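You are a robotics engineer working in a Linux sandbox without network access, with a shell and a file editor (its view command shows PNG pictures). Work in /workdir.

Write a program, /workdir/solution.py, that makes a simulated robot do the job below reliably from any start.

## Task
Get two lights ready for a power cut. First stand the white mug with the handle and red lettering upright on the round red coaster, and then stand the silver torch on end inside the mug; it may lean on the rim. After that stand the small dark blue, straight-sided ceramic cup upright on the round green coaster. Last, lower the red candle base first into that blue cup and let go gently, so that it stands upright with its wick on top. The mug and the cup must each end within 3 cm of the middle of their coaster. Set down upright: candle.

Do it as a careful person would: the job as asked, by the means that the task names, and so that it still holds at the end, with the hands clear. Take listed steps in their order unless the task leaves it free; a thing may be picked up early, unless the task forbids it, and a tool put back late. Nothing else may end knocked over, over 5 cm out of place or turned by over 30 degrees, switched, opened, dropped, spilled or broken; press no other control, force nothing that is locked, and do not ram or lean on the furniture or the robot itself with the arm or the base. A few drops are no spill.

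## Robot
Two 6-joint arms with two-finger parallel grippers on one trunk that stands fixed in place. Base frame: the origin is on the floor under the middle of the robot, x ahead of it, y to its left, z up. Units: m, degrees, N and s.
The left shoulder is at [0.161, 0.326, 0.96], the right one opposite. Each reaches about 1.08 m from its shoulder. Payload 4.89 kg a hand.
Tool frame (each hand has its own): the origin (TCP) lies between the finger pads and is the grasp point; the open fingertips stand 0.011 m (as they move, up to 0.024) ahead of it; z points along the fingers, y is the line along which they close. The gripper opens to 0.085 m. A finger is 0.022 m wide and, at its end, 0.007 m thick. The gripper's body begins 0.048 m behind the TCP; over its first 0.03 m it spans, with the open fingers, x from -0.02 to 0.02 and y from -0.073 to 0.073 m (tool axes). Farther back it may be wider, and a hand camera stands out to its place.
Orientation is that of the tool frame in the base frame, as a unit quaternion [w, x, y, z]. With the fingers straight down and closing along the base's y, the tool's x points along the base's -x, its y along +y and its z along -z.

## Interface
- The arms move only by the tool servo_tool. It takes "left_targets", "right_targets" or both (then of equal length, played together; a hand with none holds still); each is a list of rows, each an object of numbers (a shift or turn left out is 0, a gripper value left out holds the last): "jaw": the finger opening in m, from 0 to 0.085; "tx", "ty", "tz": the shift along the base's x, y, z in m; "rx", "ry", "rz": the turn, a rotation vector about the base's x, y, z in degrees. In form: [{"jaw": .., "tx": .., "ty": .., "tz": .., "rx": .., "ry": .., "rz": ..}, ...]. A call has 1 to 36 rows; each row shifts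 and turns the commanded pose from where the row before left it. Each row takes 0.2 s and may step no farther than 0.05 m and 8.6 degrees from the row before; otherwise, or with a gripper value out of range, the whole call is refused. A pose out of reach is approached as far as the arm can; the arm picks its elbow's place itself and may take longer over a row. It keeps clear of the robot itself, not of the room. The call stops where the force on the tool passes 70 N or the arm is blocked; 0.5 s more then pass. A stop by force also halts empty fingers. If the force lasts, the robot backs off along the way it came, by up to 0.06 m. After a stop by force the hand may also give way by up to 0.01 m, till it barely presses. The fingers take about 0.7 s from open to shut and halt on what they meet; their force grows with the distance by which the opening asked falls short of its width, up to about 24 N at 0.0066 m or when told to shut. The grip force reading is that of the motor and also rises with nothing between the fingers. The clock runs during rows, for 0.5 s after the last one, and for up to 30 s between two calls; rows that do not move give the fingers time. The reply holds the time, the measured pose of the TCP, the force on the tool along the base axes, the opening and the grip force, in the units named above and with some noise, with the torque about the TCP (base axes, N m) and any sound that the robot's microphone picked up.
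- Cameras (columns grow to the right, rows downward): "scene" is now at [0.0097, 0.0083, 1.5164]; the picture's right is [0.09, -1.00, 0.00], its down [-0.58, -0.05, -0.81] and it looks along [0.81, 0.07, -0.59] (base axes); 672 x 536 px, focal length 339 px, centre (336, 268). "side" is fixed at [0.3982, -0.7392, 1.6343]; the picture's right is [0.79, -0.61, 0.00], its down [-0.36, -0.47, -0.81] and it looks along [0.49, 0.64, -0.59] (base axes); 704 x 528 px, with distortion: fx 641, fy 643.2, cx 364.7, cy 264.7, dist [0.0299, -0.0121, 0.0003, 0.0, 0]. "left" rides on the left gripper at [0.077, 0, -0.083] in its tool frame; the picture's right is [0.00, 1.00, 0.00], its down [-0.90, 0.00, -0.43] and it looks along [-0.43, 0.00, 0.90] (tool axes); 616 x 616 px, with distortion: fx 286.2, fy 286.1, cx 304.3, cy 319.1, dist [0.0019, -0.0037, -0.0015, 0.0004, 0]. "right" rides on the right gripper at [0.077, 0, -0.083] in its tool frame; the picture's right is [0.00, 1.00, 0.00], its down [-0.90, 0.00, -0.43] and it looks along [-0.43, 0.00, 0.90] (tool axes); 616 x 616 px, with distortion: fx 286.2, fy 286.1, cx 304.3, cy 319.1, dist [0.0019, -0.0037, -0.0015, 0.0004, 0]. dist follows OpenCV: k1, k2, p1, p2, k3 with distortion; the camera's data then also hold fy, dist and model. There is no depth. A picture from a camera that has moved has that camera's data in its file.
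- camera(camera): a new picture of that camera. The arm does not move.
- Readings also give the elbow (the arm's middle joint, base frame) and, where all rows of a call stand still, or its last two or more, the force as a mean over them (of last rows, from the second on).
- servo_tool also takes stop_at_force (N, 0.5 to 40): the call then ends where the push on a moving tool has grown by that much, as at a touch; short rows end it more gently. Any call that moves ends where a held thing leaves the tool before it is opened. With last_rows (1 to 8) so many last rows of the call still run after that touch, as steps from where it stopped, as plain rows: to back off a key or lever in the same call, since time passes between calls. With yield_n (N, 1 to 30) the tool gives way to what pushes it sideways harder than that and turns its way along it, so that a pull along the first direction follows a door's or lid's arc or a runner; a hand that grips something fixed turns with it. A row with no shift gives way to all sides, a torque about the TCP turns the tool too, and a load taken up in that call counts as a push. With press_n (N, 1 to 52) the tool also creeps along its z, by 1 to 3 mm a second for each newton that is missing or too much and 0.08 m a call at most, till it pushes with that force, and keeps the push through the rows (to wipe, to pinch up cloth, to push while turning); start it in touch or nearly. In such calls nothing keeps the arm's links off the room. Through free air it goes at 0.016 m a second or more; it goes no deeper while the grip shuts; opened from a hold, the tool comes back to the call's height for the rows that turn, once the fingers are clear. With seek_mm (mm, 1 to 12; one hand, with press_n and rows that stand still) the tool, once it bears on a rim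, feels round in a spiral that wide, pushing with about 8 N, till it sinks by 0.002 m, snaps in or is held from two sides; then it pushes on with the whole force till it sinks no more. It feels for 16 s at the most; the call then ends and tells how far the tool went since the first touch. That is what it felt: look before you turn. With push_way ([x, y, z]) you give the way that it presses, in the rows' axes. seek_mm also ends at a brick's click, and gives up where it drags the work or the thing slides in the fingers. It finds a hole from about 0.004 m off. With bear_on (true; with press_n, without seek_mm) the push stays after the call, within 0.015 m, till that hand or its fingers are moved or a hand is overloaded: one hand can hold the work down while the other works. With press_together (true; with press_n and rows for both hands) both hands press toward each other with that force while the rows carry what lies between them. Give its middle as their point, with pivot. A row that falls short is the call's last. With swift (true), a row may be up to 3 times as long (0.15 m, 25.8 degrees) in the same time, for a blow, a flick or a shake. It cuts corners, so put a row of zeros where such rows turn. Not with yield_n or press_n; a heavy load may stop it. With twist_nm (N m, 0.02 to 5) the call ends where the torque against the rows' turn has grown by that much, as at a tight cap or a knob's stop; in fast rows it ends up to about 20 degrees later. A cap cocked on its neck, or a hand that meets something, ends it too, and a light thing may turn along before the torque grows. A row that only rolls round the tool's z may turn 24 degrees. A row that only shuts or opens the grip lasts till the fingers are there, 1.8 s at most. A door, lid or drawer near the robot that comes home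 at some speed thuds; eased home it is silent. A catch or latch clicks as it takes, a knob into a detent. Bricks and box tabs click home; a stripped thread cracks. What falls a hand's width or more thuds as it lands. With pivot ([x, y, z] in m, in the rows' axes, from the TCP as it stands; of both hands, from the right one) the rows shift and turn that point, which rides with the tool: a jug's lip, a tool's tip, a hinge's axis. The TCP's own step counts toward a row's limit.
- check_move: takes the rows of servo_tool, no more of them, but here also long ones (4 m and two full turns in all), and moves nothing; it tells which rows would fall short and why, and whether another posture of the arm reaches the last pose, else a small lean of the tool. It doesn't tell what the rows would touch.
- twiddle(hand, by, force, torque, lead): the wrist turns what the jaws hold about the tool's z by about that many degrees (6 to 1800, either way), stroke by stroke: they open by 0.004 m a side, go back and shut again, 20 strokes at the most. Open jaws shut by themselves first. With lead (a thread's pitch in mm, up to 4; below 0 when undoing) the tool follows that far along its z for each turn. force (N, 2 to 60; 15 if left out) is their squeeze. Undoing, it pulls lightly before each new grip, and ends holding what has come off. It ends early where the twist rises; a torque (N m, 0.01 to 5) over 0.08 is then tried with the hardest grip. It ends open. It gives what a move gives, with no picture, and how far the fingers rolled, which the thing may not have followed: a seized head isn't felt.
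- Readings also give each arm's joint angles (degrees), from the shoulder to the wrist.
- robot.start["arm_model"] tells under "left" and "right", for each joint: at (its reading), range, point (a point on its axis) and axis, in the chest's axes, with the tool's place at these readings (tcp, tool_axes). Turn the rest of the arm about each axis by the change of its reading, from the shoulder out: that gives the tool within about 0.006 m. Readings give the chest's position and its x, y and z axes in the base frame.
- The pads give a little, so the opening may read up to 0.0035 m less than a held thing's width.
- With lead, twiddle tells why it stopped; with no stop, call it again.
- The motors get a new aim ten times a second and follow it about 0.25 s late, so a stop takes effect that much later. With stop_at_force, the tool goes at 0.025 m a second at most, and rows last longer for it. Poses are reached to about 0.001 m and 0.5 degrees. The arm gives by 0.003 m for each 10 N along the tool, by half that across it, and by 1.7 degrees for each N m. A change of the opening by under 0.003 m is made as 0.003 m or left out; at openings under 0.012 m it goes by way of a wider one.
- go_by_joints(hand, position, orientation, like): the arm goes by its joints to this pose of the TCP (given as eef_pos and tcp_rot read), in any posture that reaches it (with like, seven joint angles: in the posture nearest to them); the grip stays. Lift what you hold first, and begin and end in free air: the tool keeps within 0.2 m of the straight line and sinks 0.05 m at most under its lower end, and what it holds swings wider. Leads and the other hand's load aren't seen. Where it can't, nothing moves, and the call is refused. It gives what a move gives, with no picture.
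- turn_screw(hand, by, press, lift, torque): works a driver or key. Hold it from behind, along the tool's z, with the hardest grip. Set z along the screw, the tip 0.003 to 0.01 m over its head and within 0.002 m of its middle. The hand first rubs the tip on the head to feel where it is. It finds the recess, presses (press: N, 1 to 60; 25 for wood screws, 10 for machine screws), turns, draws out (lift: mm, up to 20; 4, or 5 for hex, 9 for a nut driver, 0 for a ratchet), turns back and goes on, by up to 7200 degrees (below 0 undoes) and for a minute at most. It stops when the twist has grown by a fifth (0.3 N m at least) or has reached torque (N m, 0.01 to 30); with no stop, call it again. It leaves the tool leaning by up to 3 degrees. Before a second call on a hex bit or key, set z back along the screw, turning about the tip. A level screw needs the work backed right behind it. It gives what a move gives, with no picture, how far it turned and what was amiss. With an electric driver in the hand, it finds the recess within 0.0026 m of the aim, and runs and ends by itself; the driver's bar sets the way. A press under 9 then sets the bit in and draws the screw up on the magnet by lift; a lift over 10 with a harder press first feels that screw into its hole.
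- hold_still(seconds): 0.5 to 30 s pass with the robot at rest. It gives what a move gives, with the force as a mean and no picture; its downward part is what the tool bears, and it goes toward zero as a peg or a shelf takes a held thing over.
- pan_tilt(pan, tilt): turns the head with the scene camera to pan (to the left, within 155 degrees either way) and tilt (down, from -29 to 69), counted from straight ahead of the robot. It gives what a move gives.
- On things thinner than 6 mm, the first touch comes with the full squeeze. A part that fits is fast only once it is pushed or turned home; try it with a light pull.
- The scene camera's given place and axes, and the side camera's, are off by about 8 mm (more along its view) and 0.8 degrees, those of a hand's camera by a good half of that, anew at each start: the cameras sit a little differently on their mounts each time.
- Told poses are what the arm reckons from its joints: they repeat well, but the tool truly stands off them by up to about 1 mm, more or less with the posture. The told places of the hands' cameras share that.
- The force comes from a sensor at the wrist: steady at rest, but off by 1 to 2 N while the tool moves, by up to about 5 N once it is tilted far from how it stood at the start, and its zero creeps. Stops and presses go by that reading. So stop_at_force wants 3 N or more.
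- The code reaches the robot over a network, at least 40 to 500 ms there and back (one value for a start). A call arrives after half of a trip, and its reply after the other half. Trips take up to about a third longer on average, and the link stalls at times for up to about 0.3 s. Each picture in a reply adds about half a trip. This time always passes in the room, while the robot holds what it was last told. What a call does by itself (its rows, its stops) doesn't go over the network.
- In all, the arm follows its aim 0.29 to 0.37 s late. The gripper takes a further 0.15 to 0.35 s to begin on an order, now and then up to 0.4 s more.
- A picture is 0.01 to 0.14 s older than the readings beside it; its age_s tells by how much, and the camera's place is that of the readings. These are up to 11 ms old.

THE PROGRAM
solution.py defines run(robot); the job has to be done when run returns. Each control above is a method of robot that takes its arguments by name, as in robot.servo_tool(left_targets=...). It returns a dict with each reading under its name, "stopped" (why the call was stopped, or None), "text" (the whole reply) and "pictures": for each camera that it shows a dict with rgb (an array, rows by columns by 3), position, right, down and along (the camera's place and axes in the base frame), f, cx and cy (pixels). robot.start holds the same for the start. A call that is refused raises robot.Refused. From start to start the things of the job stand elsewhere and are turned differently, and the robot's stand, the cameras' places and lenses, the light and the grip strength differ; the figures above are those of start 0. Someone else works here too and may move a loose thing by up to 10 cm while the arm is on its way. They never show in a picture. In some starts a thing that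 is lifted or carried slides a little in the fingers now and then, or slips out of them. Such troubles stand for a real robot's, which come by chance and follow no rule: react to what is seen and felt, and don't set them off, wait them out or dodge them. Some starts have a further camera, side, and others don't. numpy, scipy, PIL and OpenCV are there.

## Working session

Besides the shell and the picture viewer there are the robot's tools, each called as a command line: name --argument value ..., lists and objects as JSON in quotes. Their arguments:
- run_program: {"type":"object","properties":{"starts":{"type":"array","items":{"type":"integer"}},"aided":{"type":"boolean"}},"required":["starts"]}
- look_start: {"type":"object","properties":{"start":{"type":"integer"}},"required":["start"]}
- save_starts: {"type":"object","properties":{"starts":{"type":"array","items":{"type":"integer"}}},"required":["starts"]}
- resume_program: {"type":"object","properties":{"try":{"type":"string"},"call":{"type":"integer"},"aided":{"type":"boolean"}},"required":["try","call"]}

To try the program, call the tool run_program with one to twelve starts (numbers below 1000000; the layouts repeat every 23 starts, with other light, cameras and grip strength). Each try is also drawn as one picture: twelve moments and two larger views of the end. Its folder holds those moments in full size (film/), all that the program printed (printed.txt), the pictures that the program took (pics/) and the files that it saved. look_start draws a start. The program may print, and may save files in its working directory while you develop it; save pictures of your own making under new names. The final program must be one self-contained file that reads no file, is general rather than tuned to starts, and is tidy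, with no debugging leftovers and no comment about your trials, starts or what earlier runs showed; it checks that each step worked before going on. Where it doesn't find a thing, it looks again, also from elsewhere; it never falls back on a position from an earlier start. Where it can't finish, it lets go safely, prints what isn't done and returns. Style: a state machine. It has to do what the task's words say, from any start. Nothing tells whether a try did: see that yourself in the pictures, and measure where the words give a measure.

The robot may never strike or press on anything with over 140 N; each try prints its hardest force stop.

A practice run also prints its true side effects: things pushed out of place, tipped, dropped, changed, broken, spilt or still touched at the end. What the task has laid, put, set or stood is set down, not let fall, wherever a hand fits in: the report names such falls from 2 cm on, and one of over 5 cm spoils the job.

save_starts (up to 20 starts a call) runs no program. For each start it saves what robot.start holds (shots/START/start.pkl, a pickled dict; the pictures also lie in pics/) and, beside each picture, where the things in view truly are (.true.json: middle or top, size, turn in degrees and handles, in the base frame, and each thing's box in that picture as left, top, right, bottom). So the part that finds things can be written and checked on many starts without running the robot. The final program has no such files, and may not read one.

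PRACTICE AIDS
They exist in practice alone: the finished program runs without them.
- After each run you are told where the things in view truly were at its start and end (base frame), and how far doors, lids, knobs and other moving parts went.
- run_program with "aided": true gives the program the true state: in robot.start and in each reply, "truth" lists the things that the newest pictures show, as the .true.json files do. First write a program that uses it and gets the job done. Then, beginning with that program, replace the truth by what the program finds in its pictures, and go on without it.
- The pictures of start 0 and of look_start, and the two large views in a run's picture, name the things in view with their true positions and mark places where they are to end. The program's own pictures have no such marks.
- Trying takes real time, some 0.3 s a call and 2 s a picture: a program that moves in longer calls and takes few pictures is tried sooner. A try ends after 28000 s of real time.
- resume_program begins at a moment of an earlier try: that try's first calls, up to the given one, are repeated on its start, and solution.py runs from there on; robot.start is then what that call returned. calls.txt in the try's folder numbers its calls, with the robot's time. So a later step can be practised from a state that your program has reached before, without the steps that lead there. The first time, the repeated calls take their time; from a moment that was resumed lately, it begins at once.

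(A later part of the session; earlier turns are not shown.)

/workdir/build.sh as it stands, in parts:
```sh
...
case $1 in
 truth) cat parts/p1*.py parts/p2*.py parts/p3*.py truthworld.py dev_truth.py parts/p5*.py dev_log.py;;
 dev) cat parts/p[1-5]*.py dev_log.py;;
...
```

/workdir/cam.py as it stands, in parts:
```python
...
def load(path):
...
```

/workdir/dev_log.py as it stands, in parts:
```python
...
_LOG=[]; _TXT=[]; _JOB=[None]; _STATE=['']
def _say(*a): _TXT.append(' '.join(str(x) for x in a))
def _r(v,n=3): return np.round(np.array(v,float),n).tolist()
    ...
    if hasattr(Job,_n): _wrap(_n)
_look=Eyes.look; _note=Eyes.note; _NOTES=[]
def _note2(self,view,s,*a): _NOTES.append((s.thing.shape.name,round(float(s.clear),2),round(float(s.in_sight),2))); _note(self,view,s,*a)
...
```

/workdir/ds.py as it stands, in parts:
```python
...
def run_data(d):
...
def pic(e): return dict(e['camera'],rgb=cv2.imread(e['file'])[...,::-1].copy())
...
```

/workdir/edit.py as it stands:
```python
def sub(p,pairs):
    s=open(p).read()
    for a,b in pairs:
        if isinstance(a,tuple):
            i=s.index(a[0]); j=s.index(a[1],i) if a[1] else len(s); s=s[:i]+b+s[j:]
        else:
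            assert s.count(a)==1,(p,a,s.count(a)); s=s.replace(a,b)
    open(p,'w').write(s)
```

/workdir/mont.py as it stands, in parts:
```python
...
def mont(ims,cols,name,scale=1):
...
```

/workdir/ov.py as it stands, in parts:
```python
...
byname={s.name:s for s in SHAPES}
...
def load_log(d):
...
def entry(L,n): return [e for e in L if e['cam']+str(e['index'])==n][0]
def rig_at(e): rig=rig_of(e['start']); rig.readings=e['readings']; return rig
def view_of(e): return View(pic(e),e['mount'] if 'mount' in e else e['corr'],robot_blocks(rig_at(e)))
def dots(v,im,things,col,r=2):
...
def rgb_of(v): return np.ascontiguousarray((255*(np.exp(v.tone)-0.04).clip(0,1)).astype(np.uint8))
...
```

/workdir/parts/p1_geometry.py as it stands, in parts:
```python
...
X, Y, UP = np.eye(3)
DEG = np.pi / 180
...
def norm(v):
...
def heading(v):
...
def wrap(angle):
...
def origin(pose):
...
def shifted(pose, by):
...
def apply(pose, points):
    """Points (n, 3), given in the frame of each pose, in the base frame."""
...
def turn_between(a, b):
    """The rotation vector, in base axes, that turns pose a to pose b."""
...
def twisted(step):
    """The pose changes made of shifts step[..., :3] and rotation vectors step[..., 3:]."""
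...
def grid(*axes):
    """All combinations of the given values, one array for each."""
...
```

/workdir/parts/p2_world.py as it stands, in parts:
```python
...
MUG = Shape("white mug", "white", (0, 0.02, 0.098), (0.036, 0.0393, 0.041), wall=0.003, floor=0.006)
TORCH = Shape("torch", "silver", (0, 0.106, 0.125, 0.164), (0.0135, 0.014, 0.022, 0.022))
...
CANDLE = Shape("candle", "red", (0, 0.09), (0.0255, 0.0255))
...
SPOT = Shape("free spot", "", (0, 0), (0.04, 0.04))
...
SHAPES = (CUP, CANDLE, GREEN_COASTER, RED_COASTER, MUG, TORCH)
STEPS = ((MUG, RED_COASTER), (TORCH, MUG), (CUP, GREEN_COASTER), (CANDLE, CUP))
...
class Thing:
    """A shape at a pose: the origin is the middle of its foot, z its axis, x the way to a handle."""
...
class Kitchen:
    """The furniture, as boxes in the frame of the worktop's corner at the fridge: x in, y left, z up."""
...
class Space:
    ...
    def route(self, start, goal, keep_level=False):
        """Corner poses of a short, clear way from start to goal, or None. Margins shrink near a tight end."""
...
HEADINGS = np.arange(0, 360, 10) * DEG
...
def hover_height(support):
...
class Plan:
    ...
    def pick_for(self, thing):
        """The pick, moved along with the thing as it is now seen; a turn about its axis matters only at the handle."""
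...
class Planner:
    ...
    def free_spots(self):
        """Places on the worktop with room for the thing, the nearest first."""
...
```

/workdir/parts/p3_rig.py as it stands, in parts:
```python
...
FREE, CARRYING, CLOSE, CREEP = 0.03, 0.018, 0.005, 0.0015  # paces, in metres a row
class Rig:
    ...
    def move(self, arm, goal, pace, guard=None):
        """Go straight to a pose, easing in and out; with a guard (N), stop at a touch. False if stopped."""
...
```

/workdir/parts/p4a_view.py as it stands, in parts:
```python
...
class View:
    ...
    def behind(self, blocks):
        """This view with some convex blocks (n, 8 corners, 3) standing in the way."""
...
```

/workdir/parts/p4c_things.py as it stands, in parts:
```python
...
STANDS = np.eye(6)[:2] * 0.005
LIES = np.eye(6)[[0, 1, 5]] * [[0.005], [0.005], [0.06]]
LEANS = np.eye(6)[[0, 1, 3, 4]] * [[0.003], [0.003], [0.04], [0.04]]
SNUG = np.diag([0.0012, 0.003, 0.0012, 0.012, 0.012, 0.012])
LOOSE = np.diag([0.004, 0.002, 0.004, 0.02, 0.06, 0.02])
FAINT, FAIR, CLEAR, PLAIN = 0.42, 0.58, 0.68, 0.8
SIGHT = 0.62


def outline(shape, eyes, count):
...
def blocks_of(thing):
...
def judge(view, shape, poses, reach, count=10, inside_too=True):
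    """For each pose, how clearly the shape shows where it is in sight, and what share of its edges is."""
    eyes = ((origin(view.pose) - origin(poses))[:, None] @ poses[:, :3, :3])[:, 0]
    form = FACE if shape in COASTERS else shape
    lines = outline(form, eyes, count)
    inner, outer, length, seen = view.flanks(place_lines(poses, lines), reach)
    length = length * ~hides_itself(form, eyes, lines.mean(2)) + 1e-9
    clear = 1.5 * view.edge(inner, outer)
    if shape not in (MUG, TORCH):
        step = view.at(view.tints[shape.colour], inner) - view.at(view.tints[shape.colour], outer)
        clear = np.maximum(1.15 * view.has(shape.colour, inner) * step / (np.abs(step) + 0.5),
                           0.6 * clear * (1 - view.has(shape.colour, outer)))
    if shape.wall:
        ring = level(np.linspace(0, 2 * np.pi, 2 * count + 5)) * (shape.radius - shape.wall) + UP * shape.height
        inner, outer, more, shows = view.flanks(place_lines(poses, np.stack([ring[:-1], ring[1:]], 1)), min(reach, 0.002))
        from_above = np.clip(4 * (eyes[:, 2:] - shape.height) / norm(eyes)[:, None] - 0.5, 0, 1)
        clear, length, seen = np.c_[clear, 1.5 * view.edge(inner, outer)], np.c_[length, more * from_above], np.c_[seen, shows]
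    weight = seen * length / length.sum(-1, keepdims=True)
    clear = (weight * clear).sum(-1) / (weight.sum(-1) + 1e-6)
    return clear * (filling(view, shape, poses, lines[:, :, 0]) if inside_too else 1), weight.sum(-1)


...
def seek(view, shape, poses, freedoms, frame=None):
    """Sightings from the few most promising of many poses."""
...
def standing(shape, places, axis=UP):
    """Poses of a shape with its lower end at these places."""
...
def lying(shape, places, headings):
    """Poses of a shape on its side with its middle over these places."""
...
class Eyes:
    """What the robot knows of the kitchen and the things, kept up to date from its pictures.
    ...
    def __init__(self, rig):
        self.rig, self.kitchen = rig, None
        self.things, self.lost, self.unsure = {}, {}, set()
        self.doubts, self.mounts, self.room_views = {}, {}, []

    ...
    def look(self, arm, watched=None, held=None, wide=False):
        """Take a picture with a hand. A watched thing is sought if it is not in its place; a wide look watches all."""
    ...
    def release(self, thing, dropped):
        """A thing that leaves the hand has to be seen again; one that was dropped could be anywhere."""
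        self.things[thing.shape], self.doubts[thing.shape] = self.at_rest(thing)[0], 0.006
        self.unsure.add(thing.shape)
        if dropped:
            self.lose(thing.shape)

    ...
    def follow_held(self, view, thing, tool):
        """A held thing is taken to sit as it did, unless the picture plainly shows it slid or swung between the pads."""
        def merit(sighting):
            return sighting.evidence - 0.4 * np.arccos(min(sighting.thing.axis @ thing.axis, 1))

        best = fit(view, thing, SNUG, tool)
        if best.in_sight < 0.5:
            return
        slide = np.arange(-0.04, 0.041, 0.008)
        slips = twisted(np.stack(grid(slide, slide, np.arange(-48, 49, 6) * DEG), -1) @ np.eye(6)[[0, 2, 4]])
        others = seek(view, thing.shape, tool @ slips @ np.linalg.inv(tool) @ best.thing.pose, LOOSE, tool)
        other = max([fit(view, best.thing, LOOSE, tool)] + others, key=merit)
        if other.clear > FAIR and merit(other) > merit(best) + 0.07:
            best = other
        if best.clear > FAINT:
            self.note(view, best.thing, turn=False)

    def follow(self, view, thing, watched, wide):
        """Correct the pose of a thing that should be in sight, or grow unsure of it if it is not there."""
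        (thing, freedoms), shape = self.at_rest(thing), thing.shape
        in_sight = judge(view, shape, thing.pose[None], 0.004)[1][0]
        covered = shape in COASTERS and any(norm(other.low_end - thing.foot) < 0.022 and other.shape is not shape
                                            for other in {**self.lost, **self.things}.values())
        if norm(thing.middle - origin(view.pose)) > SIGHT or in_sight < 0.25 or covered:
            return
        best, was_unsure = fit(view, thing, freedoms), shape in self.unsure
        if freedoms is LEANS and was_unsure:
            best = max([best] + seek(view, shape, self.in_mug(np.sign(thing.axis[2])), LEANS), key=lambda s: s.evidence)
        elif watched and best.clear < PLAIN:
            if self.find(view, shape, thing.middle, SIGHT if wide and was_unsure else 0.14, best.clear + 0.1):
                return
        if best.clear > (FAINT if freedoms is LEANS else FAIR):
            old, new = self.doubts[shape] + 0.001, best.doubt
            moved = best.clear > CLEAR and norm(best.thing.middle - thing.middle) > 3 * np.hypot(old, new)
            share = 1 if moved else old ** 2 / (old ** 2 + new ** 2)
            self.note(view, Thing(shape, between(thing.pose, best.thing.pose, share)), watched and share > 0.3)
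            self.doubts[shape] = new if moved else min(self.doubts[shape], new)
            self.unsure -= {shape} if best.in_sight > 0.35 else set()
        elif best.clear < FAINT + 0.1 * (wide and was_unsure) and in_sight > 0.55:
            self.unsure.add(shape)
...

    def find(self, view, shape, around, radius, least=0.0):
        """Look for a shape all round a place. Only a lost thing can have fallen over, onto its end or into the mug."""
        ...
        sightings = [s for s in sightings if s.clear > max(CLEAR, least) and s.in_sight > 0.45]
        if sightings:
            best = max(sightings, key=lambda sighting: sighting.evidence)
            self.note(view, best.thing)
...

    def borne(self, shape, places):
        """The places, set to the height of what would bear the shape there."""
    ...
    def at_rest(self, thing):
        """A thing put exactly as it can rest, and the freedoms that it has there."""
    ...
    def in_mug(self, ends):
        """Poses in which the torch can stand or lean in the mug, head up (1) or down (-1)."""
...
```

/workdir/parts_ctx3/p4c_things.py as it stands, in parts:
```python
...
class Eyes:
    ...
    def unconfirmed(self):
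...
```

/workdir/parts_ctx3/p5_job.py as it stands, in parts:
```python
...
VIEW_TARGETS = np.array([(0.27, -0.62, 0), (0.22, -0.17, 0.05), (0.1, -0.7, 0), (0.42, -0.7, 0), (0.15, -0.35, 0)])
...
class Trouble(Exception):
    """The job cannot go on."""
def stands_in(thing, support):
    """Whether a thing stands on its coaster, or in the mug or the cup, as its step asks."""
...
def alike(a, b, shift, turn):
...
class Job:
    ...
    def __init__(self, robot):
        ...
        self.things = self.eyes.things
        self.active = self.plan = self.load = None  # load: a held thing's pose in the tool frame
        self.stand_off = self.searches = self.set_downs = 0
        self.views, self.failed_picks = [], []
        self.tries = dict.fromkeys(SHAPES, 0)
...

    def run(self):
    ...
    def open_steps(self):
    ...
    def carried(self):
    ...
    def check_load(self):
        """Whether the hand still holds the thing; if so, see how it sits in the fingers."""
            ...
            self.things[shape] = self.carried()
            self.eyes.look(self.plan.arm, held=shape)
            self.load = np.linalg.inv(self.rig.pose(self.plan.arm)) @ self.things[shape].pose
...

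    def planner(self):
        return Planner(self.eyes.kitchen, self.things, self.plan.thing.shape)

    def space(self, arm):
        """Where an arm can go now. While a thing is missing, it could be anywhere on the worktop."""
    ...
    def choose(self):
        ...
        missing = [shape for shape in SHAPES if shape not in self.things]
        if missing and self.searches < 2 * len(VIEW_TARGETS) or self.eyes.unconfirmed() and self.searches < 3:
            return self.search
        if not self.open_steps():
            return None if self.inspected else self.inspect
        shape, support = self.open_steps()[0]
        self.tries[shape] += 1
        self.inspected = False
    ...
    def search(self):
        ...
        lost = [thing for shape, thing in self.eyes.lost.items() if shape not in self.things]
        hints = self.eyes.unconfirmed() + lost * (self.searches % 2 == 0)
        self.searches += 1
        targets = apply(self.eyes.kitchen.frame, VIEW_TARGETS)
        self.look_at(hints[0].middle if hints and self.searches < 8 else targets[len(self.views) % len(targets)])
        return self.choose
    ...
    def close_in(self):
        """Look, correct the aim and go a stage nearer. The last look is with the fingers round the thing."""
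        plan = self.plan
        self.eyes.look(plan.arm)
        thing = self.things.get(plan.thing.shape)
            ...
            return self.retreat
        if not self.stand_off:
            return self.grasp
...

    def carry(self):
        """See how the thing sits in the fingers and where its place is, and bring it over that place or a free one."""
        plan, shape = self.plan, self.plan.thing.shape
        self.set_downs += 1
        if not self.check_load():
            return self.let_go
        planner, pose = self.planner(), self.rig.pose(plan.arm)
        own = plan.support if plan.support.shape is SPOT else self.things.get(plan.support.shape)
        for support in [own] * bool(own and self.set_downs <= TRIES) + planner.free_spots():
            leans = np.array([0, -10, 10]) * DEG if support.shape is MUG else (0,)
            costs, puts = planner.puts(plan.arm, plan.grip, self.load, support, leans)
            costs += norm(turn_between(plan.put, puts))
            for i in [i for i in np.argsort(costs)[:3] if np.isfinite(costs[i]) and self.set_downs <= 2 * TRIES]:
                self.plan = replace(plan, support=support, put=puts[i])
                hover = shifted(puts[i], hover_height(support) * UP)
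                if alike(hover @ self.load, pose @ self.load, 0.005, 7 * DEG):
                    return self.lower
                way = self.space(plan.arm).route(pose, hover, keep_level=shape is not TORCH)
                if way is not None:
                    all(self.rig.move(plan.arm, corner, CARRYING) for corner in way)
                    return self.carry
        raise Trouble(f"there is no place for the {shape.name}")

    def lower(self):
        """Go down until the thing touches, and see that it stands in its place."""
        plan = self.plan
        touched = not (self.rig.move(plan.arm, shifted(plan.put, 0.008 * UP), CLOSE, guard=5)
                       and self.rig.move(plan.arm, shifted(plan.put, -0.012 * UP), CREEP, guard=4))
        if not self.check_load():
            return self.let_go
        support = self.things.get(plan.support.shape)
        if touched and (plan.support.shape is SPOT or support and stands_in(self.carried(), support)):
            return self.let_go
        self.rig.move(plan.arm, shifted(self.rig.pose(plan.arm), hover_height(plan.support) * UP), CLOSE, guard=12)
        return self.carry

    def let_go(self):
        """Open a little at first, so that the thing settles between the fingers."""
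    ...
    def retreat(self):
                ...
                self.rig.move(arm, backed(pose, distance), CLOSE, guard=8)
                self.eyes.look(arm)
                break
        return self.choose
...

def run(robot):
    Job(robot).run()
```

```bash
cd /workdir; python - <<'EOF'
exec(open('edit.py').read())
sub('parts/p4c_things.py',[
("self.things, self.lost, self.unsure = {}, {}, set()","self.things, self.lost, self.released, self.unsure = {}, {}, {}, set()"),
("        self.things[thing.shape], self.doubts[thing.shape] = self.at_rest(thing)[0], 0.006\n",
 "        self.things[thing.shape] = self.released[thing.shape] = self.at_rest(thing)[0]\n        self.doubts[thing.shape] = 0.006\n"),
('''        elif watched and best.clear < PLAIN:
            if self.find(view, shape, thing.middle, SIGHT if wide and was_unsure else 0.14, best.clear + 0.1):
                return
''','''        least = max(best.clear + 0.1, PLAIN if freedoms is LEANS else CLEAR)
        radius = SIGHT if wide and was_unsure else 0.14
        if watched and best.clear < PLAIN and self.find(view, shape, thing.middle, radius, least):
            return
'''),
(('    def find(self','        if sightings:\n'),'''    def find(self, view, shape, around, radius, least=CLEAR):
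        """Look for a shape all round a place. Only a thing that has been in the hand may have fallen anyhow."""
        spots, last = self.kitchen.spots(0.011), self.released.get(shape)
        spots = spots[norm(spots - around) < radius]
        anyhow = last and shape not in self.things
        lies = shape is TORCH or shape in self.things and self.things[shape].lies
        sightings = []
        if anyhow or not lies:
            for axis in (UP, -UP)[:1 + (shape is TORCH)]:
                sightings += seek(view, shape, standing(shape, self.borne(shape, spots), axis), STANDS)
        if anyhow or lies:
            index, headings = grid(np.arange(len(spots)), HEADINGS)
            sightings += seek(view, shape, lying(shape, spots[index], headings), LIES)
        for sighting in sightings:
            sighting.clear *= 1 if sighting.thing.lies == lies else 0.88
        if anyhow and shape is TORCH and MUG in self.things and norm(self.things[MUG].foot - last.low_end) < 0.15:
            sightings += seek(view, shape, self.in_mug((1, -1)), LEANS)
        sightings = [sighting for sighting in sightings if sighting.clear > least and sighting.in_sight > 0.45]
'''),
])
sub('parts/p5_job.py',[
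("        self.stand_off = self.searches = self.set_downs = 0\n","        self.place = None  # the support that a held thing is brought to\n        self.stand_off = self.searches = self.aims = self.misses = 0\n"),
("self.eyes.look(self.plan.arm, held=shape)","self.eyes.look(self.plan.arm, watched=self.plan.support.shape, held=shape)"),
("    def planner(self):",'''    def in_place(self):
        support = self.things.get(self.place.shape)
        return self.place.shape is SPOT or support and stands_in(self.carried(), support)

    def planner(self):'''),
('''        if missing and self.searches < 2 * len(VIEW_TARGETS) or self.eyes.unconfirmed() and self.searches < 3:
            return self.search
''','''        if missing and self.searches < 2 * len(VIEW_TARGETS) or self.eyes.unsure and self.searches < 4:
            return self.search
        self.eyes.unsure.clear()
'''),
('''        hints = self.eyes.unconfirmed() + lost * (self.searches % 2 == 0)
''','''        unsure = [thing for shape, thing in self.things.items() if shape in self.eyes.unsure]
        hints = unsure * (self.searches < 4) + lost * (self.searches % 2 == 0 and self.searches < 8)
'''),
("hints[0].middle if hints and self.searches < 8 else","hints[0].middle if hints else"),
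(('        plan = self.plan\n        self.eyes.look(plan.arm)','        if not self.stand_off:'),'''        plan, shape = self.plan, self.plan.thing.shape
        self.eyes.unsure.add(shape)
        self.eyes.look(plan.arm, watched=shape)
        thing = self.things[shape]
        pick = plan.pick_for(thing)
        if not alike(pick, plan.pick, 0.02 if self.stand_off else 0.007, 15 * DEG) or self.open_steps()[:1] != [self.step]:
            return self.retreat
        if shape in self.eyes.unsure:
            self.failed_picks.append(pick)
            return self.retreat
'''),
("        self.active = self.plan = self.load = None","        self.active = self.step = self.plan = self.load = None"),
("        shape, support = self.open_steps()[0]\n        self.tries","        shape, support = self.step = self.open_steps()[0]\n        self.tries"),
("        shape, support = self.open_steps()[0]\n        self.searches = 0","        shape, support = self.step\n        self.searches = 0"),
("        self.set_downs = 0\n","        self.aims = self.misses = 0\n"),
(('    def carry(self):','    def let_go('),'''    def carry(self):
        """See how the thing sits in the fingers and where its place is, and bring it over that place or a free one."""
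        plan, shape, goal = self.plan, self.plan.thing.shape, self.plan.support.shape
        self.aims += 1
        if not self.check_load():
            return self.let_go
        planner, pose = self.planner(), self.rig.pose(plan.arm)
        own = plan.support if goal is SPOT else None if goal in self.eyes.unsure else self.things.get(goal)
        places = [own] * bool(own and self.misses < 3 and self.aims <= 12) + planner.free_spots() * (self.aims <= 20)
        for self.place in places:
            leans = np.array([0, -10, 10]) * DEG if self.place.shape is MUG else (0,)
            costs, puts = planner.puts(plan.arm, plan.grip, self.load, self.place, leans)
            costs += norm(turn_between(plan.put, puts))
            for put in puts[[i for i in np.argsort(costs)[:3] if np.isfinite(costs[i])]]:
                self.plan, hover = replace(plan, put=put), shifted(put, hover_height(self.place) * UP)
                if alike(hover @ self.load, pose @ self.load, 0.004, 7 * DEG):
                    return self.lower
                level_already = (hover @ self.load)[:3, 2] @ self.carried().axis > np.cos(20 * DEG)
                way = self.space(plan.arm).route(pose, hover, keep_level=level_already)
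                if way is not None:
                    all(self.rig.move(plan.arm, corner, CARRYING) for corner in way)
                    return self.carry
        raise Trouble(f"there is no place for the {shape.name}")

    def lower(self):
        """Go down until the thing touches. If it does not stand in its place then, lift it and aim afresh."""
        arm, put = self.plan.arm, self.plan.put
        touched = not (self.rig.move(arm, shifted(put, 0.008 * UP), CLOSE, guard=5)
                       and self.rig.move(arm, shifted(put, -0.012 * UP), CREEP, guard=4))
        if touched and self.in_place() or not self.check_load() or touched and self.in_place():
            return self.let_go
        self.misses += 1
        self.eyes.doubts[self.place.shape] = 0.02
        self.rig.move(arm, shifted(put, (hover_height(self.place) + 0.02) * UP), CLOSE, guard=12)
        return self.carry

'''),
("                self.eyes.look(arm)\n                break","                self.eyes.look(arm, watched=self.plan.thing.shape)\n                break"),
])
s=open('dev_log.py').read()
a=s.index('_look=Eyes.look'); b=s.index('def run(robot):')
s=s[:a]+'''_look=Eyes.look; _fit=fit; _NOTES={}; _follow=Eyes.follow; _fh=Eyes.follow_held; _find=Eyes.find; _FITS=[]
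def fit(view,thing,*a):
    s=_fit(view,thing,*a); _FITS.append(s); return s
def _look2(self,arm,watched=None,held=None,wide=False):
    old=dict(self.things); before=dict(doubts={sh.name:d for sh,d in self.doubts.items()},unsure=[s.name for s in self.unsure],lost={s.name:t.pose for s,t in self.lost.items()},released={s.name:t.pose for s,t in self.released.items()})
    t0=_time.process_time(); del _FITS[:]; _look(self,arm,watched,held,wide); e=_LOG[-1]; notes=[]
    for sh in SHAPES:
        F=[f for f in _FITS if f.thing.shape is sh]
        if F and sh in self.things:
            f=min(F,key=lambda f:norm(f.thing.middle-self.things[sh].middle)+0.05*norm(f.thing.axis-self.things[sh].axis)-0.002*f.clear); notes.append((sh.name,round(float(f.clear),2),round(float(f.in_sight),2)))
    e.update(before,wide=wide,watched=watched and watched.name,mount=self.mounts[arm][1],kitchen2=self.kitchen.frame,notes=notes,cpu=_time.process_time()-t0,unsure2=[s.name for s in self.unsure]); e['after']={sh.name:t.pose for sh,t in self.things.items()}; o=[]
    for sh in SHAPES:
        a,b=old.get(sh),self.things.get(sh)
        if a is not None and b is None: o.append(sh.name+' LOST')
        elif a is None and b is not None: o.append('%s FOUND'%sh.name+(' lean %.0f'%(b.lean/DEG) if b.lean>0.1 else ''))
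        elif a is not None and (norm(a.middle-b.middle)>0.003 or a.axis@b.axis<np.cos(3*DEG)): o.append('%s%s moved %s turned %.0f'%(sh.name,'(held)'*(sh is held),_r((b.middle-a.middle)*1000,0),np.arccos(min(1,a.axis@b.axis))/DEG))
        if sh in self.unsure: o.append(sh.name+' UNSURE')
    _say('   #%d look %s%d'%(e['call'],arm.name,e['index']),'; '.join(o),'|',' '.join('%s %.2f/%.2f'%(n.split()[0][:3]+n.split()[-1][:1],c,v) for n,c,v in notes))
Eyes.look=_look2
'''+s[b:]
open('dev_log.py','w').write(s)
EOF
./build.sh dev; grep -n "unconfirmed\|set_downs" parts/*
```

```text
1663 solution.py
```

```bash
cd /workdir; cat > rp.py <<'EOF'
# replay looks of logged runs with the current Eyes; beliefs evolve by themselves except for held things. rp.py RUNDIRS
exec(open('ov.py').read().split("if __name__")[0])
from multiprocessing import Pool
def err(t,b): return norm(t.middle-b.middle)*1000,np.arccos(np.clip(t.axis@b.axis,-1,1))/DEG,abs(wrap(heading(t.pose[:3,0])-heading(b.pose[:3,0])))/DEG*(t.shape is MUG)
def eyes_at(e,E=None):
    if E is None:
        E=Eyes(rig_at(e)); E.things.update({byname[n]:Thing(byname[n],p) for n,p in e['before'].items()}); E.doubts={byname[n]:min(d,0.006) for n,d in e['doubts'].items() if n in byname}
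        E.unsure={byname[n] for n in e.get('unsure',[])}
        for k in ('lost','released'): getattr(E,k).update({byname[n]:Thing(byname[n],p) for n,p in e.get(k,{}).items()})
    E.rig.readings=e['readings']; E.kitchen=Kitchen(e['kitchen2']); E.room_views=[0]*9; arm=[a for a in E.rig.arms if a.name==e['cam']][0]
    E.mounts[arm]=(9,e['mount']); E.picture=lambda c:pic(e); return E,arm
def one(d):
    L=[e for e in load_log(d) if 'after' in e]; E=None; out=['#### '+d]; prev=None; tgt=None; t0=time.process_time()
    for i,e in enumerate(L):
        E,arm=eyes_at(e,E); held=byname.get(e['held']); watched=None
        nxt=next((byname[x['held']] for x in L[i:] if x['held']),None)
        if prev is not None and prev['held'] and not held: sh=tgt=byname[prev['held']]; E.release(Thing(sh,e['before'].get(sh.name,prev['before'][sh.name])),False)
        if held:
            tool=E.rig.pose(arm)
            if not prev['held']: load=np.linalg.inv(ptool)@E.things[held].pose if held in E.things else np.linalg.inv(tool)@e['before'][held.name]
            E.things[held]=Thing(held,tool@load); watched=dict(STEPS)[held]
        elif e['state']=='close_in': watched=nxt; E.unsure|={nxt}&set(E.things)
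        elif e['state']=='retreat': watched=tgt
        old=dict(E.things); E.look(arm,watched,held,e['wide']); ptool=E.rig.pose(arm)
        if held: load=np.linalg.inv(ptool)@E.things[held].pose
        o=[]
        for sh in SHAPES:
            if sh in E.things:
                a,b,c=err(E.things[sh],e['T'][sh]); same=sh in old and np.allclose(old[sh].pose,E.things[sh].pose)
                if (a>7 or b>7 or c>15) and not same: o.append('%s%s %.0fmm %.0fdeg'%(sh.name,'(held)'*(sh is held),a,b)+' yaw %.0f'%c*(c>15))
            elif sh in old: o.append(sh.name+' LOST')
        new=E.unsure-(pun if prev else set()); pun=set(E.unsure); o+=[s.name+' unsure' for s in new]
        if o: out.append('  %s%d %s: '%(e['cam'],e['index'],e['state'])+'; '.join(o))
        prev=e
    return '\n'.join(out)+'\n  cpu %.0f'%(time.process_time()-t0)
if __name__=='__main__':
    with Pool(2) as p:
        for o in p.imap(one,sys.argv[1:]): print(o)
EOF
time python rp.py runs/01[01]_start* 2>&1 | cut -c1-150
```

```text
multiprocessing.pool.RemoteTraceback: 
"""
Traceback (most recent call last):
  File "/workdir/rp.py", line 30, in one
    if (a>7 or b>7 or c>15) and not same: o.append('%s%s %.0fmm %.0fdeg'%(sh.name,'(held)'*(sh is held),a,b)+' yaw %.0f'%c*(c>15))
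                                                                                                             ~~~~~~~~~~~~~^^~~~~~
TypeError: can't multiply sequence by non-int of type 'numpy.bool'
"""

The above exception was the direct cause of the following exception:

Traceback (most recent call last):
  File "/workdir/rp.py", line 38, in <module>
    for o in p.imap(one,sys.argv[1:]): print(o)
             ~~~~~~^^^^^^^^^^^^^^^^^^
TypeError: can't multiply sequence by non-int of type 'numpy.bool'
real	0m11.822s
user	0m21.404s
sys	0m0.615s
```

```bash
cd /workdir; sed -i 's/%c\*(c>15))/%c*bool(c>15))/' rp.py; time python rp.py runs/01[01]_start* 2>&1 | cut -c1-150
```

```text
#### runs/010_start24
  right14 search: torch 12mm 1deg; torch unsure
  right36 carry: candle(held) 2mm 11deg
  right37 lower: candle(held) 2mm 11deg
  cpu 31
#### runs/010_start3
  right19 retreat: torch 10mm 1deg
  right27 close_in: torch 10mm 1deg
  right33 retreat: torch 10mm 0deg
  right34 inspect: torch 9mm 0deg
  cpu 26
#### runs/011_start40
  left2 survey: red coaster unsure
  left3 survey: white mug unsure
  left4 search: torch 11mm 3deg; torch unsure
  left15 carry: torch(held) 18mm 10deg
  left16 carry: torch(held) 21mm 10deg; candle unsure
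  left17 carry: torch(held) 21mm 11deg
  left18 lower: torch(held) 21mm 11deg
  left19 carry: torch(held) 21mm 11deg
  left20 carry: torch(held) 21mm 11deg
  left21 lower: torch(held) 21mm 11deg
  left22 carry: torch(held) 21mm 11deg
  left23 carry: torch(held) 20mm 11deg
  left24 lower: torch(held) 22mm 11deg
  left25 carry: torch(held) 21mm 11deg
  left26 carry: torch(held) 21mm 11deg
  left27 carry: torch(held) 20mm 12deg
  left28 carry: torch(held) 19mm 12deg
  left29 lower: torch(held) 20mm 12deg
  left30 retreat: torch unsure
  left31 search: torch 10mm 1deg
  left32 search: torch 10mm 1deg
  left34 search: torch 10mm 1deg
  left36 close_in: torch 10mm 1deg
  left37 close_in: torch 9mm 2deg
  left38 close_in: torch 10mm 1deg
  left43 retreat: torch 14mm 35deg
  left77 inspect: torch unsure
  cpu 74
#### runs/011_start41
  right2 survey: red coaster 232mm 0deg; candle unsure; red coaster unsure
  right3 survey: white mug unsure
  right4 search: torch 7mm 2deg; torch unsure
  right14 close_in: torch 10mm 6deg
  right15 close_in: green coaster unsure; blue cup unsure
  right16 retreat: torch 10mm 2deg
  right18 search: torch 10mm 2deg
  right19 search: torch 8mm 2deg
  cpu 22
#### runs/011_start42
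  right2 survey: torch unsure
  right10 carry: torch(held) 7mm 4deg
  right11 lower: torch(held) 8mm 3deg
  right12 retreat: torch 9mm 2deg
  right19 retreat: torch 9mm 2deg
  right24 carry: torch 9mm 2deg
  right25 carry: torch 9mm 3deg
  right27 retreat: torch 9mm 2deg
  right28 inspect: torch 8mm 2deg
  cpu 32
#### runs/011_start43
  right2 survey: candle unsure
  right18 carry: torch(held) 8mm 4deg
  right19 lower: torch(held) 9mm 6deg
  right34 retreat: torch 10mm 3deg
  right35 inspect: torch 10mm 3deg
  cpu 30
#### runs/011_start44
  right11 carry: torch(held) 5mm 32deg
  right26 carry: candle(held) 2mm 15deg
  right27 carry: candle(held) 2mm 16deg
  right28 carry: candle(held) 1mm 13deg
  right29 lower: candle(held) 1mm 11deg
  cpu 26
#### runs/011_start45
  cpu 22
#### runs/011_start46
  right17 carry: torch(held) 11mm 3deg
  cpu 21
#### runs/011_start47
  right4 search: torch unsure
  right16 carry: torch(held) 7mm 5deg
  right17 carry: torch(held) 7mm 8deg
  right18 lower: torch(held) 7mm 4deg
  cpu 27
#### runs/011_start48
  right2 survey: green coaster unsure; torch unsure
  right9 retreat: torch 11mm 3deg
  right10 search: torch 9mm 3deg
  right11 search: torch 8mm 3deg
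  right12 search: torch 8mm 3deg
  right32 search: torch 7mm 2deg
  right33 search: torch 7mm 2deg
  right34 search: torch 7mm 2deg
  right36 search: torch 7mm 1deg
  right37 search: torch 7mm 1deg
  cpu 34
#### runs/011_start49
  right18 retreat: torch 10mm 1deg
  right32 retreat: torch 10mm 1deg
  right33 inspect: torch 9mm 1deg
  cpu 24
#### runs/011_start50
  left3 survey: white mug unsure
  cpu 16
#### runs/011_start51
  left3 search: torch unsure
  left20 retreat: torch 8mm 5deg
  right10 close_in: torch 8mm 5deg
  right17 close_in: torch 8mm 5deg
  right20 carry: torch 8mm 5deg
  right21 carry: torch 7mm 5deg
  right23 retreat: torch 7mm 5deg
  cpu 34
real	3m46.804s
user	6m56.967s
sys	0m4.822s
```

```bash
cd /workdir; cat > t_h.py <<'EOF'
exec(open('rp.py').read().split("if __name__")[0])
L=load_log('runs/011_start40'); ims=[]
for n in ('left14','left15','left16'):
    e=entry(L,n); v=view_of(e); t=e['T'][TORCH]; b=Thing(TORCH,e['before']['torch']); a=Thing(TORCH,e['after']['torch']); tool=rig_at(e).pose(rig_at(e).arms[0])
    for nm,x in (('truth',t),('before',b),('after',a)):
        s=fit(v,x,SNUG,tool); loc=np.linalg.inv(tool)@x.pose
        print(n,nm,np.ravel(judge(v,TORCH,x.pose[None],0.002)),'fit %.2f'%s.clear,'head in tool',apply(loc,UP[None]*0.164)[0]*1000,'axis',loc[:3,2])
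    im=rgb_of(v); dots(v,im,[(TORCH,t.pose)],(255,0,255),1); dots(v,im,[(TORCH,b.pose)],(0,255,0),1); ims.append(cv2.resize(im[270:520,170:420],None,fx=2,fy=2))
    print([x for x in e['truth'] if x['name']=='torch'])
mont(ims,3,'view/a.png',1)
for d,ns in (('runs/011_start44',range(24,30)),('runs/010_start24',range(32,38))):
    L=load_log(d); print([(x['tilt'],round(Thing(CANDLE,entry(L,'right%d'%n)['after']['candle']).lean/DEG)) for n in ns for x in entry(L,'right%d'%n)['truth'] if 'candle' in x['name']])
EOF
python t_h.py
```

```text
Traceback (most recent call last):
  File "/workdir/t_h.py", line 1, in <module>
    exec(open('rp.py').read().split("if __name__")[0])
    ~~~~^^^^^^^^^^^^^^^^^^^^^^^^^^^^^^^^^^^^^^^^^^^^^^
  File "<string>", line 2
    exec(open('ov.py').read().split("
                                    ^
SyntaxError: unterminated string literal (detected at line 2)
```

View /workdir/view/a.png

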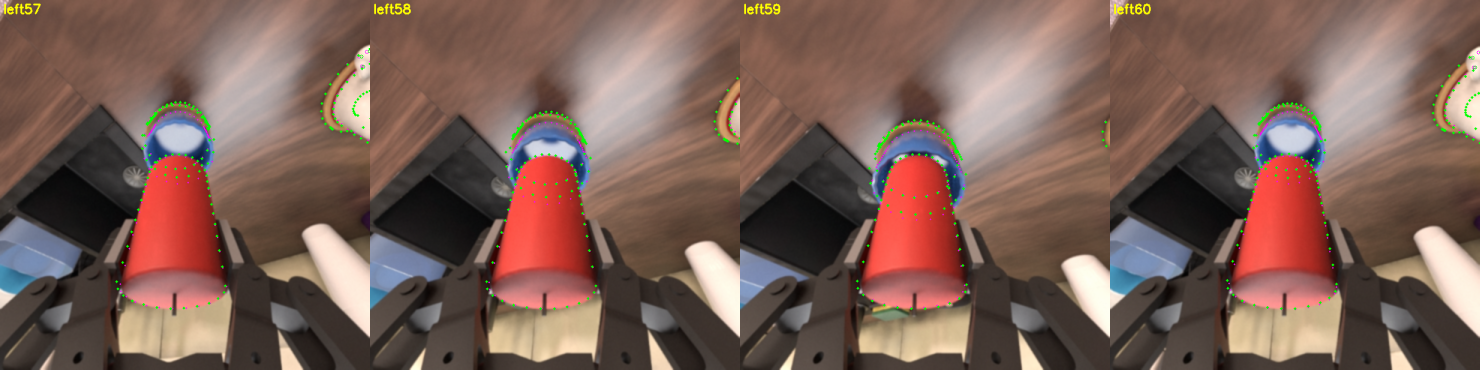

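```bash
cd /workdir; sed -i "1s/.*/exec(open('rp.py').read().rsplit('if __name__',1)[0])/" t_h.py; python t_h.py 2>&1 | cut -c1-260
```

```text
left14 truth [0.56 1.  ] fit 0.84 head in tool [ 28.7   -1.05 -10.28] axis [ 0.84  0.   -0.54]
left14 before [0.52 1.  ] fit 0.65 head in tool [24.52 -1.07 -9.5 ] axis [ 0.83 -0.   -0.56]
left14 after [0.73 1.  ] fit 0.70 head in tool [ 28.5   -1.44 -11.75] axis [ 0.83  0.03 -0.56]
[{'name': 'torch', 'centre': [0.59, 0.477, 0.932], 'size': [0.167, 0.044, 0.044], 'yaw': -161.0, 'tilt': 0, 'foot_top_z': [0.91, 0.954], 'handles': [[0.611, 0.485, 0.928]]}]
left15 truth [0.41 1.  ] fit 0.57 head in tool [30.38 -0.01 -7.93] axis [ 0.87  0.   -0.49]
left15 before [0.52 1.  ] fit 0.67 head in tool [ 28.67  -1.34 -11.38] axis [ 0.83  0.03 -0.56]
left15 after [0.81 1.  ] fit 0.97 head in tool [20.53  0.1  -2.82] axis [ 0.77  0.04 -0.64]
[{'name': 'torch', 'centre': [0.59, 0.478, 0.962], 'size': [0.167, 0.044, 0.044], 'yaw': -161.0, 'tilt': 0, 'foot_top_z': [0.939, 0.984], 'handles': [[0.612, 0.486, 0.957]]}]
left16 truth [0.57 1.  ] fit 0.70 head in tool [29.53  0.42 -8.92] axis [ 0.86  0.01 -0.5 ]
left16 before [0.43 1.  ] fit 1.00 head in tool [20.53  0.1  -2.82] axis [ 0.77  0.04 -0.64]
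left16 after [1.02 1.  ] fit 1.01 head in tool [24.72 -0.59 -0.56] axis [ 0.76  0.05 -0.65]
[{'name': 'torch', 'centre': [0.722, 0.595, 1.134], 'size': [0.167, 0.044, 0.044], 'yaw': 2.0, 'tilt': 80, 'foot_top_z': [1.047, 1.221], 'handles': [[0.722, 0.593, 1.11]]}]
[(0, 0), (0, 9), (8, 0), (9, 1), (7, 0), (6, 0)]
[(0, 0), (1, 0), (1, 26), (1, 7), (7, 0), (7, 0)]
```

```bash
cd /workdir; python - <<'EOF'
exec(open('edit.py').read())
sub('parts/p4c_things.py',[
("    if shape.wall:\n        ring =","    if shape.wall or shape is CANDLE:\n        ring ="),
("LOOSE = np.diag([0.004, 0.002, 0.004, 0.02, 0.06, 0.02])","SLID = np.diag([0.004, 0.003, 0.004, 0.012, 0.012, 0.012])\nSWUNG = np.diag([0.004, 0.002, 0.004, 0.02, 0.06, 0.02])"),
(('        def merit(sighting)','        if best.clear > FAINT:\n'),'''        best = fit(view, thing, SNUG, tool)
        if best.in_sight < 0.5:
            return
        slides, held = np.arange(-0.04, 0.041, 0.008), np.linalg.inv(tool) @ best.thing.pose
        for freedoms, swings, margin in ((SLID, 0, HM[0]), (SWUNG, np.arange(-48, 49, 6) * DEG, HM[1])):
            slips = twisted(np.stack(grid(slides, slides, swings), -1) @ np.eye(6)[[0, 2, 4]])
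            others = seek(view, thing.shape, tool @ slips @ held, freedoms, tool) + [fit(view, best.thing, freedoms, tool)]
            other = max(others, key=lambda sighting: sighting.evidence)
            if other.clear > FAIR and other.evidence > best.evidence + margin:
                best = other
'''),
("SIGHT = 0.62\n","SIGHT = 0.62\nHM = (0.08, 0.12)\n"),
])
EOF
cat > evh.py <<'EOF'
exec(open('ov.py').read().split("if __name__")[0])
from multiprocessing import Pool
VARS={'base':{}}
if len(sys.argv)>1: exec(open(sys.argv[1]).read())
BASE=dict(globals()); CASES=('same','slide','swing10','swing25')
def one(d):
    out=[]; L=run_data(d); rng=np.random.default_rng(1); cnt={}
    for e in L:
        if not e['held'] or not e['truth']: continue
        sh=byname[e['held']]; T=e['T']; t=T[sh]; rig=rig_at(e); arm=[a for a in rig.arms if a.name==e['cam']][0]; tool=rig.pose(arm)
        if norm(t.middle-origin(tool))>0.08 or (sh is CANDLE and t.lean>0.05) or abs(t.axis@tool[:3,1])>0.15: continue
        cnt[sh]=cnt.get(sh,0)+1
        if cnt[sh]>3 or (cnt[sh]+e['s'])%2: continue
        w=view_of(e).behind([b for o in T.values() if o is not t for b in blocks_of(o)]); held=np.linalg.inv(tool)@t.pose
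        r=dict(run=d,pic=e['cam']+str(e['index']),sh=sh.name,state=e['state']); noise=twisted(rng.normal(0,1,6)*[.0013,.0013,.0013,.01,.01,.01]); sg=rng.choice([-1,1])
        for case,ch in zip(CASES,(np.zeros(6),np.r_[held[:3,2]*0.018,0,0,0],np.r_[0,0,0,0,sg*10*DEG,0],np.r_[0,0,0,0,sg*25*DEG,0])):
            for name,g in VARS.items():
                globals().update({k:BASE[k] for gg in VARS.values() for k in gg if k in BASE}); globals().update(g)
                E=Eyes(rig); E.things[sh]=Thing(sh,tool@twisted(ch)@noise@held); E.follow_held(w,E.things[sh],tool); a=E.things[sh]
                far=lambda x:x.foot+x.axis*sh.height*(sh is TORCH and norm(t.foot-origin(tool))<0.08); dv=far(a)-far(t)
                r[name,case]=(norm(np.cross(dv,t.axis))*1000,abs(dv@t.axis)*1000,np.arccos(min(1,a.axis@t.axis))/DEG)
        out.append(r)
    return out
if __name__=='__main__':
    runs=sorted(glob.glob('runs/00[78]_start*')+glob.glob('runs/01[01]_start*'))
    with Pool(2) as p: rows=sum(p.map(one,runs,1),[])
    pickle.dump(rows,open('evh.pkl','wb'))
    for sh,_ in STEPS:
        for name in VARS:
            o=[]
            for case in CASES:
                A=np.array([r[name,case] for r in rows if r['sh']==sh.name]); o.append(case+' '+' '.join('%2.0f/%2.0f/%2.0f'%tuple(np.percentile(A[:,i],[50,90,100])) for i in range(3)))
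            print('%-9s %-5s n=%d'%(sh.name,name,len(A)),' | '.join(o))
EOF
time python evh.py
```

```text
white mug base  n=43 same  1/ 2/ 3  1/ 2/ 3  1/ 1/ 2 | slide  2/ 3/ 4  2/ 3/ 4  2/ 3/ 4 | swing10  3/ 6/ 7  2/ 4/15  4/ 9/12 | swing25  2/ 8/18  2/11/25  3/24/25
torch     base  n=41 same  6/19/72  1/10/45  2/ 5/35 | slide  6/24/92  9/19/54  1/ 2/44 | swing10 20/33/103  4/11/76 10/12/53 | swing25 21/63/107 16/28/33 25/27/27
blue cup  base  n=37 same  1/ 3/ 3  0/ 1/ 3  1/ 1/ 2 | slide  2/ 3/ 4  1/ 2/ 5  1/ 2/ 3 | swing10  2/ 7/ 8  1/ 3/ 5  3/10/11 | swing25  3/12/25  1/ 4/13  2/25/60
candle    base  n=36 same  1/ 2/ 3  1/ 1/ 2  0/ 1/ 2 | slide  1/ 4/ 8  1/ 2/ 7  1/ 1/ 1 | swing10  3/10/40  2/ 3/ 5  8/10/37 | swing25  1/ 4/15  1/ 2/ 7  1/ 7/17
real	6m12.400s
user	11m46.837s
sys	0m0.970s
```

```bash
cd /workdir; cat > t_load.py <<'EOF'
exec(open('ov.py').read().split("if __name__")[0])
for d in sorted(glob.glob('runs/00[78]_start*')+glob.glob('runs/01[01]_start*')):
    L=run_data(d); o=[]
    for i,e in enumerate(L):
        if e['held']=='torch' and e['truth'] and any(t['name']=='torch' for t in e['truth']):
            rig=rig_at(e); arm=[a for a in rig.arms if a.name==e['cam']][0]; tool=rig.pose(arm); h=np.linalg.inv(tool)@e['T'][TORCH].pose
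            if not L[i-1]['held']:
                r0=rig_at(L[i-1]); h0=np.linalg.inv(r0.pose(arm))@L[i-1]['T'][TORCH].pose; o.append('|')
            c=lambda h:apply(h,UP[None]*0.082)[0]
            o.append('%s%.0f°/%.0f'%(e['state'][0],wrap(np.arctan2(h[0,2],h[2,2])-np.arctan2(h0[0,2],h0[2,2]))/DEG,(c(h)-c(h0))@h0[:3,2]*1000))
    print(d[5:],' '.join(o[:12]))
EOF
python t_load.py; python - <<'EOF'
import pickle
R=pickle.load(open('/workdir/evh.pkl','rb'))
for r in sorted([r for r in R if r['sh']=='torch'],key=lambda r:-r['base','same'][0])[:10]: print(r['run'],r['pic'],r['state'],[round(x) for x in r['base','same']])
EOF
```

```text
007_start13 | c4°/0 c4°/-1 l4°/-1
007_start28 | c3°/0 c4°/-0 l-0°/0 | c4°/-1 c4°/0 l4°/0
007_start3 | c4°/0 c4°/3 l4°/2
008_start17 | c-4°/1 c-3°/1 l-3°/1
008_start18 
008_start21 | c3°/-0 c3°/-1 l3°/0
008_start24 | c3°/0 c3°/0 l3°/-0
008_start25 | c4°/0 c4°/0 l4°/0
008_start27 | c4°/-0 c-1°/-0 c-8°/-0 c-22°/-1
008_start29 | c4°/0 c-0°/-0 l-0°/-1
008_start31 | c4°/-1 c3°/-0 l3°/-1
008_start34 | c3°/-1 c3°/0 l3°/-3
008_start37 
008_start38 | c-4°/1 c-2°/1 l3°/2
008_start39 | c4°/0 c4°/0 l4°/-0
010_start24 | c4°/-0 c-6°/-1 l-7°/0
010_start3 | c3°/-0 c-5°/2 l-4°/-1
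011_start40 | c-4°/0 c-3°/0 c-3°/-0 l-3°/-0 c-3°/1 c-3°/-0 l-3°/0 c-4°/-0 c-3°/0 l19°/0 c19°/0
011_start41 
011_start42 | c3°/0 c-1°/-1 c-4°/-1 l-3°/-1
011_start43 | c3°/-0 c-4°/-1 l-7°/-1
011_start44 | c-33°/-0 c-4°/0 l-3°/-1
011_start45 | c4°/-0 c-7°/-0 l-7°/-0
011_start46 | c4°/0 c-5°/-1 l-3°/-2
011_start47 | c4°/0 c-1°/-1 c-13°/-1 l-10°/-1
011_start48 | c2°/-1 c-11°/-0 l-12°/0
011_start49 | c3°/-0 c-5°/-1 l-5°/-0
011_start50 | c4°/-0 c-5°/-0 l-5°/0
011_start51 | c4°/-0 c-5°/-0 l-4°/-1 | c4°/0 c-4°/0 l-6°/0
runs/007_start3 right15 lower [72, 45, 35]
runs/011_start40 left16 carry [33, 6, 10]
runs/008_start17 left14 lower [24, 5, 8]
runs/011_start47 right15 carry [20, 11, 1]
runs/008_start17 left12 carry [19, 22, 1]
runs/011_start43 right19 lower [17, 40, 2]
runs/011_start51 right8 lower [14, 1, 5]
runs/007_start13 right5 carry [13, 10, 1]
runs/011_start44 right12 carry [11, 5, 1]
runs/011_start48 right7 carry [11, 7, 1]
```

```bash
cd /workdir; python - <<'EOF'
exec(open('edit.py').read())
sub('parts/p4c_things.py',[
(("SNUG = ","FAINT, FAIR"),'''SNUG = np.diag([0.0012, 0.003, 0.0012, 0.006, 0.006, 0.006])
SLID = np.diag([0.004, 0.003, 0.004, 0.006, 0.004, 0.006])
SWUNG = np.diag([0.004, 0.002, 0.004, 0.02, 0.06, 0.02])
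'''),
("HM = (0.08, 0.12)\n",""),
('''        """A held thing is taken to sit as it did, unless the picture plainly shows it slid or swung between the pads."""
        best = fit(view, thing, SNUG, tool)
''','''        """A held thing is taken to sit as it did, unless the picture plainly shows it slid or swung between the pads.

        It swings readily only if it is pinched by its wall or has met something.
        """
        loose = thing.shape.wall or thing.shape in self.unsure
        best = fit(view, thing, SNUG * np.repeat((1, 3 if loose else 1), 3), tool)
'''),
("((SLID, 0, HM[0]), (SWUNG, np.arange(-48, 49, 6) * DEG, HM[1]))","((SLID, 0, 0.1), (SWUNG, np.arange(-48, 49, 6) * DEG, 0.08 if loose else 0.25))"),
])
sub('parts/p5_job.py',[
('''        if touched and self.in_place() or not self.check_load() or touched and self.in_place():
            return self.let_go
''','''        if touched and self.in_place():
            return self.let_go
        self.eyes.unsure.add(self.plan.thing.shape)
        if not self.check_load() or touched and self.in_place():
            return self.let_go
''')])
sub('evh.py',[("        if norm(t.middle-origin(tool))>0.08","""        if sh is TORCH:
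            i=[k for k,x in enumerate(L) if x is e][0]; j=i
            while L[j]['held']: j-=1
            if i-j>3 or e['s']==27: continue
            t=Thing(TORCH,tool@np.linalg.inv(rig_at(L[j]).pose(arm))@L[j]['T'][TORCH].pose); T=dict(T); T[TORCH]=t
        if norm(t.middle-origin(tool))>0.08"""),
("or (cnt[sh]+e['s'])%2: continue","or (sh is not TORCH and (cnt[sh]+e['s'])%3): continue"),
("E=Eyes(rig); E.things","E=Eyes(rig); E.unsure={sh}-{sh}*0 if 0 else ({sh} if 'swing' in case else set()); E.things")])
EOF
time python evh.py;  python - <<'EOF'
import pickle
R=pickle.load(open('/workdir/evh.pkl','rb'))
for r in sorted([r for r in R if r['sh']=='torch'],key=lambda r:-r['base','same'][0])[:6]: print(r['run'],r['pic'],r['state'],[round(x) for x in r['base','same']])
EOF
```

```text
white mug base  n=27 same  2/ 3/ 6  1/ 3/ 4  1/ 2/ 6 | slide  2/ 4/ 6  3/ 4/ 8  2/ 4/ 6 | swing10  2/ 4/ 9  2/ 4/ 4  3/ 6/ 7 | swing25  2/ 5/ 6  2/ 4/12  3/11/20
torch     base  n=75 same  3/10/36  1/ 3/12  1/ 2/11 | slide  5/15/35 16/20/41  1/ 2/ 9 | swing10 20/30/109  4/11/91 10/12/60 | swing25 24/63/131 13/23/112 25/27/73
blue cup  base  n=24 same  1/ 2/ 3  1/ 1/ 2  1/ 2/ 2 | slide  2/ 3/ 4  1/ 3/ 4  2/ 3/ 4 | swing10  2/ 5/ 6  1/ 2/ 3  3/ 6/ 7 | swing25  1/ 4/25  2/ 2/ 6  1/ 8/60
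candle    base  n=24 same  1/ 2/ 3  1/ 1/ 2  1/ 1/ 1 | slide  2/ 3/ 4  1/ 2/16  1/ 1/ 1 | swing10  2/ 4/12  1/ 3/ 4  3/ 6/ 8 | swing25  2/ 5/23  1/ 2/ 7  1/ 7/27
runs/011_start40 left17 carry [36, 6, 11]
runs/011_start44 right12 carry [31, 12, 0]
runs/011_start44 right11 carry [27, 3, 1]
runs/008_start17 left12 carry [15, 11, 4]
runs/011_start48 right6 carry [15, 1, 1]
runs/011_start51 right8 lower [14, 6, 2]
real	5m30.123s
user	10m36.875s
sys	0m1.092s
```

```bash
cd /workdir; cat > t_h.py <<'EOF'
exec(open('rp.py').read().rsplit('if __name__',1)[0])
ims=[]
for d,n in (('011_start47','right15'),('011_start47','right16'),('011_start48','right6'),('011_start45','right16'),('011_start50','left15'),('011_start43','right18')):
    L=load_log('runs/'+d); e=entry(L,n); i=[k for k,x in enumerate(L) if x is e][0]; j=i
    while L[j]['held']: j-=1
    rig=rig_at(e); arm=[a for a in rig.arms if a.name==e['cam']][0]; tool=rig.pose(arm); held=np.linalg.inv(rig_at(L[j]).pose(arm))@L[j]['T'][TORCH].pose
    v=view_of(e); t=Thing(TORCH,tool@held); o=[]
    for ch in (np.zeros(6),np.r_[held[:3,2]*0.018,0,0,0],np.r_[0,0,0,0,10*DEG,0],np.r_[0,0,0,0,-10*DEG,0],np.r_[0,0,0,0,25*DEG,0],np.r_[0,0,0,0,-25*DEG,0]):
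        s=fit(v,Thing(TORCH,tool@twisted(ch)@held),SNUG,tool); o.append('%.2f/%.2f'%(s.clear,s.in_sight))
    print(d,n,e['held'],*o)
    im=rgb_of(v); dots(v,im,[(TORCH,t.pose)],(255,0,255),2); dots(v,im,[(TORCH,tool@twisted(np.r_[0,0,0,0,25*DEG,0])@held)],(0,255,0),1); ims.append(im[:560,180:430])
mont(ims,6,'view/a.png',0.9)
EOF
python t_h.py
```

```text
011_start47 right15 torch 0.87/0.96 0.72/0.90 0.83/0.88 0.82/1.00 0.54/0.77 0.63/1.00
011_start47 right16 torch 0.65/0.96 0.62/0.88 0.70/0.84 0.76/1.00 0.67/0.74 0.61/1.00
011_start48 right6 torch 0.50/0.90 0.58/0.95 0.56/0.78 0.70/1.00 0.57/0.64 0.68/1.00
011_start45 right16 torch 0.74/1.00 0.71/0.88 0.60/1.00 0.63/0.95 0.58/0.88 0.67/0.94
011_start50 left15 torch 0.87/0.78 0.68/0.91 0.76/0.76 0.83/0.90 0.59/0.57 0.65/0.96
011_start43 right18 torch 0.60/0.96 0.64/0.95 0.59/1.00 0.63/1.00 0.62/0.77 0.53/1.00
```

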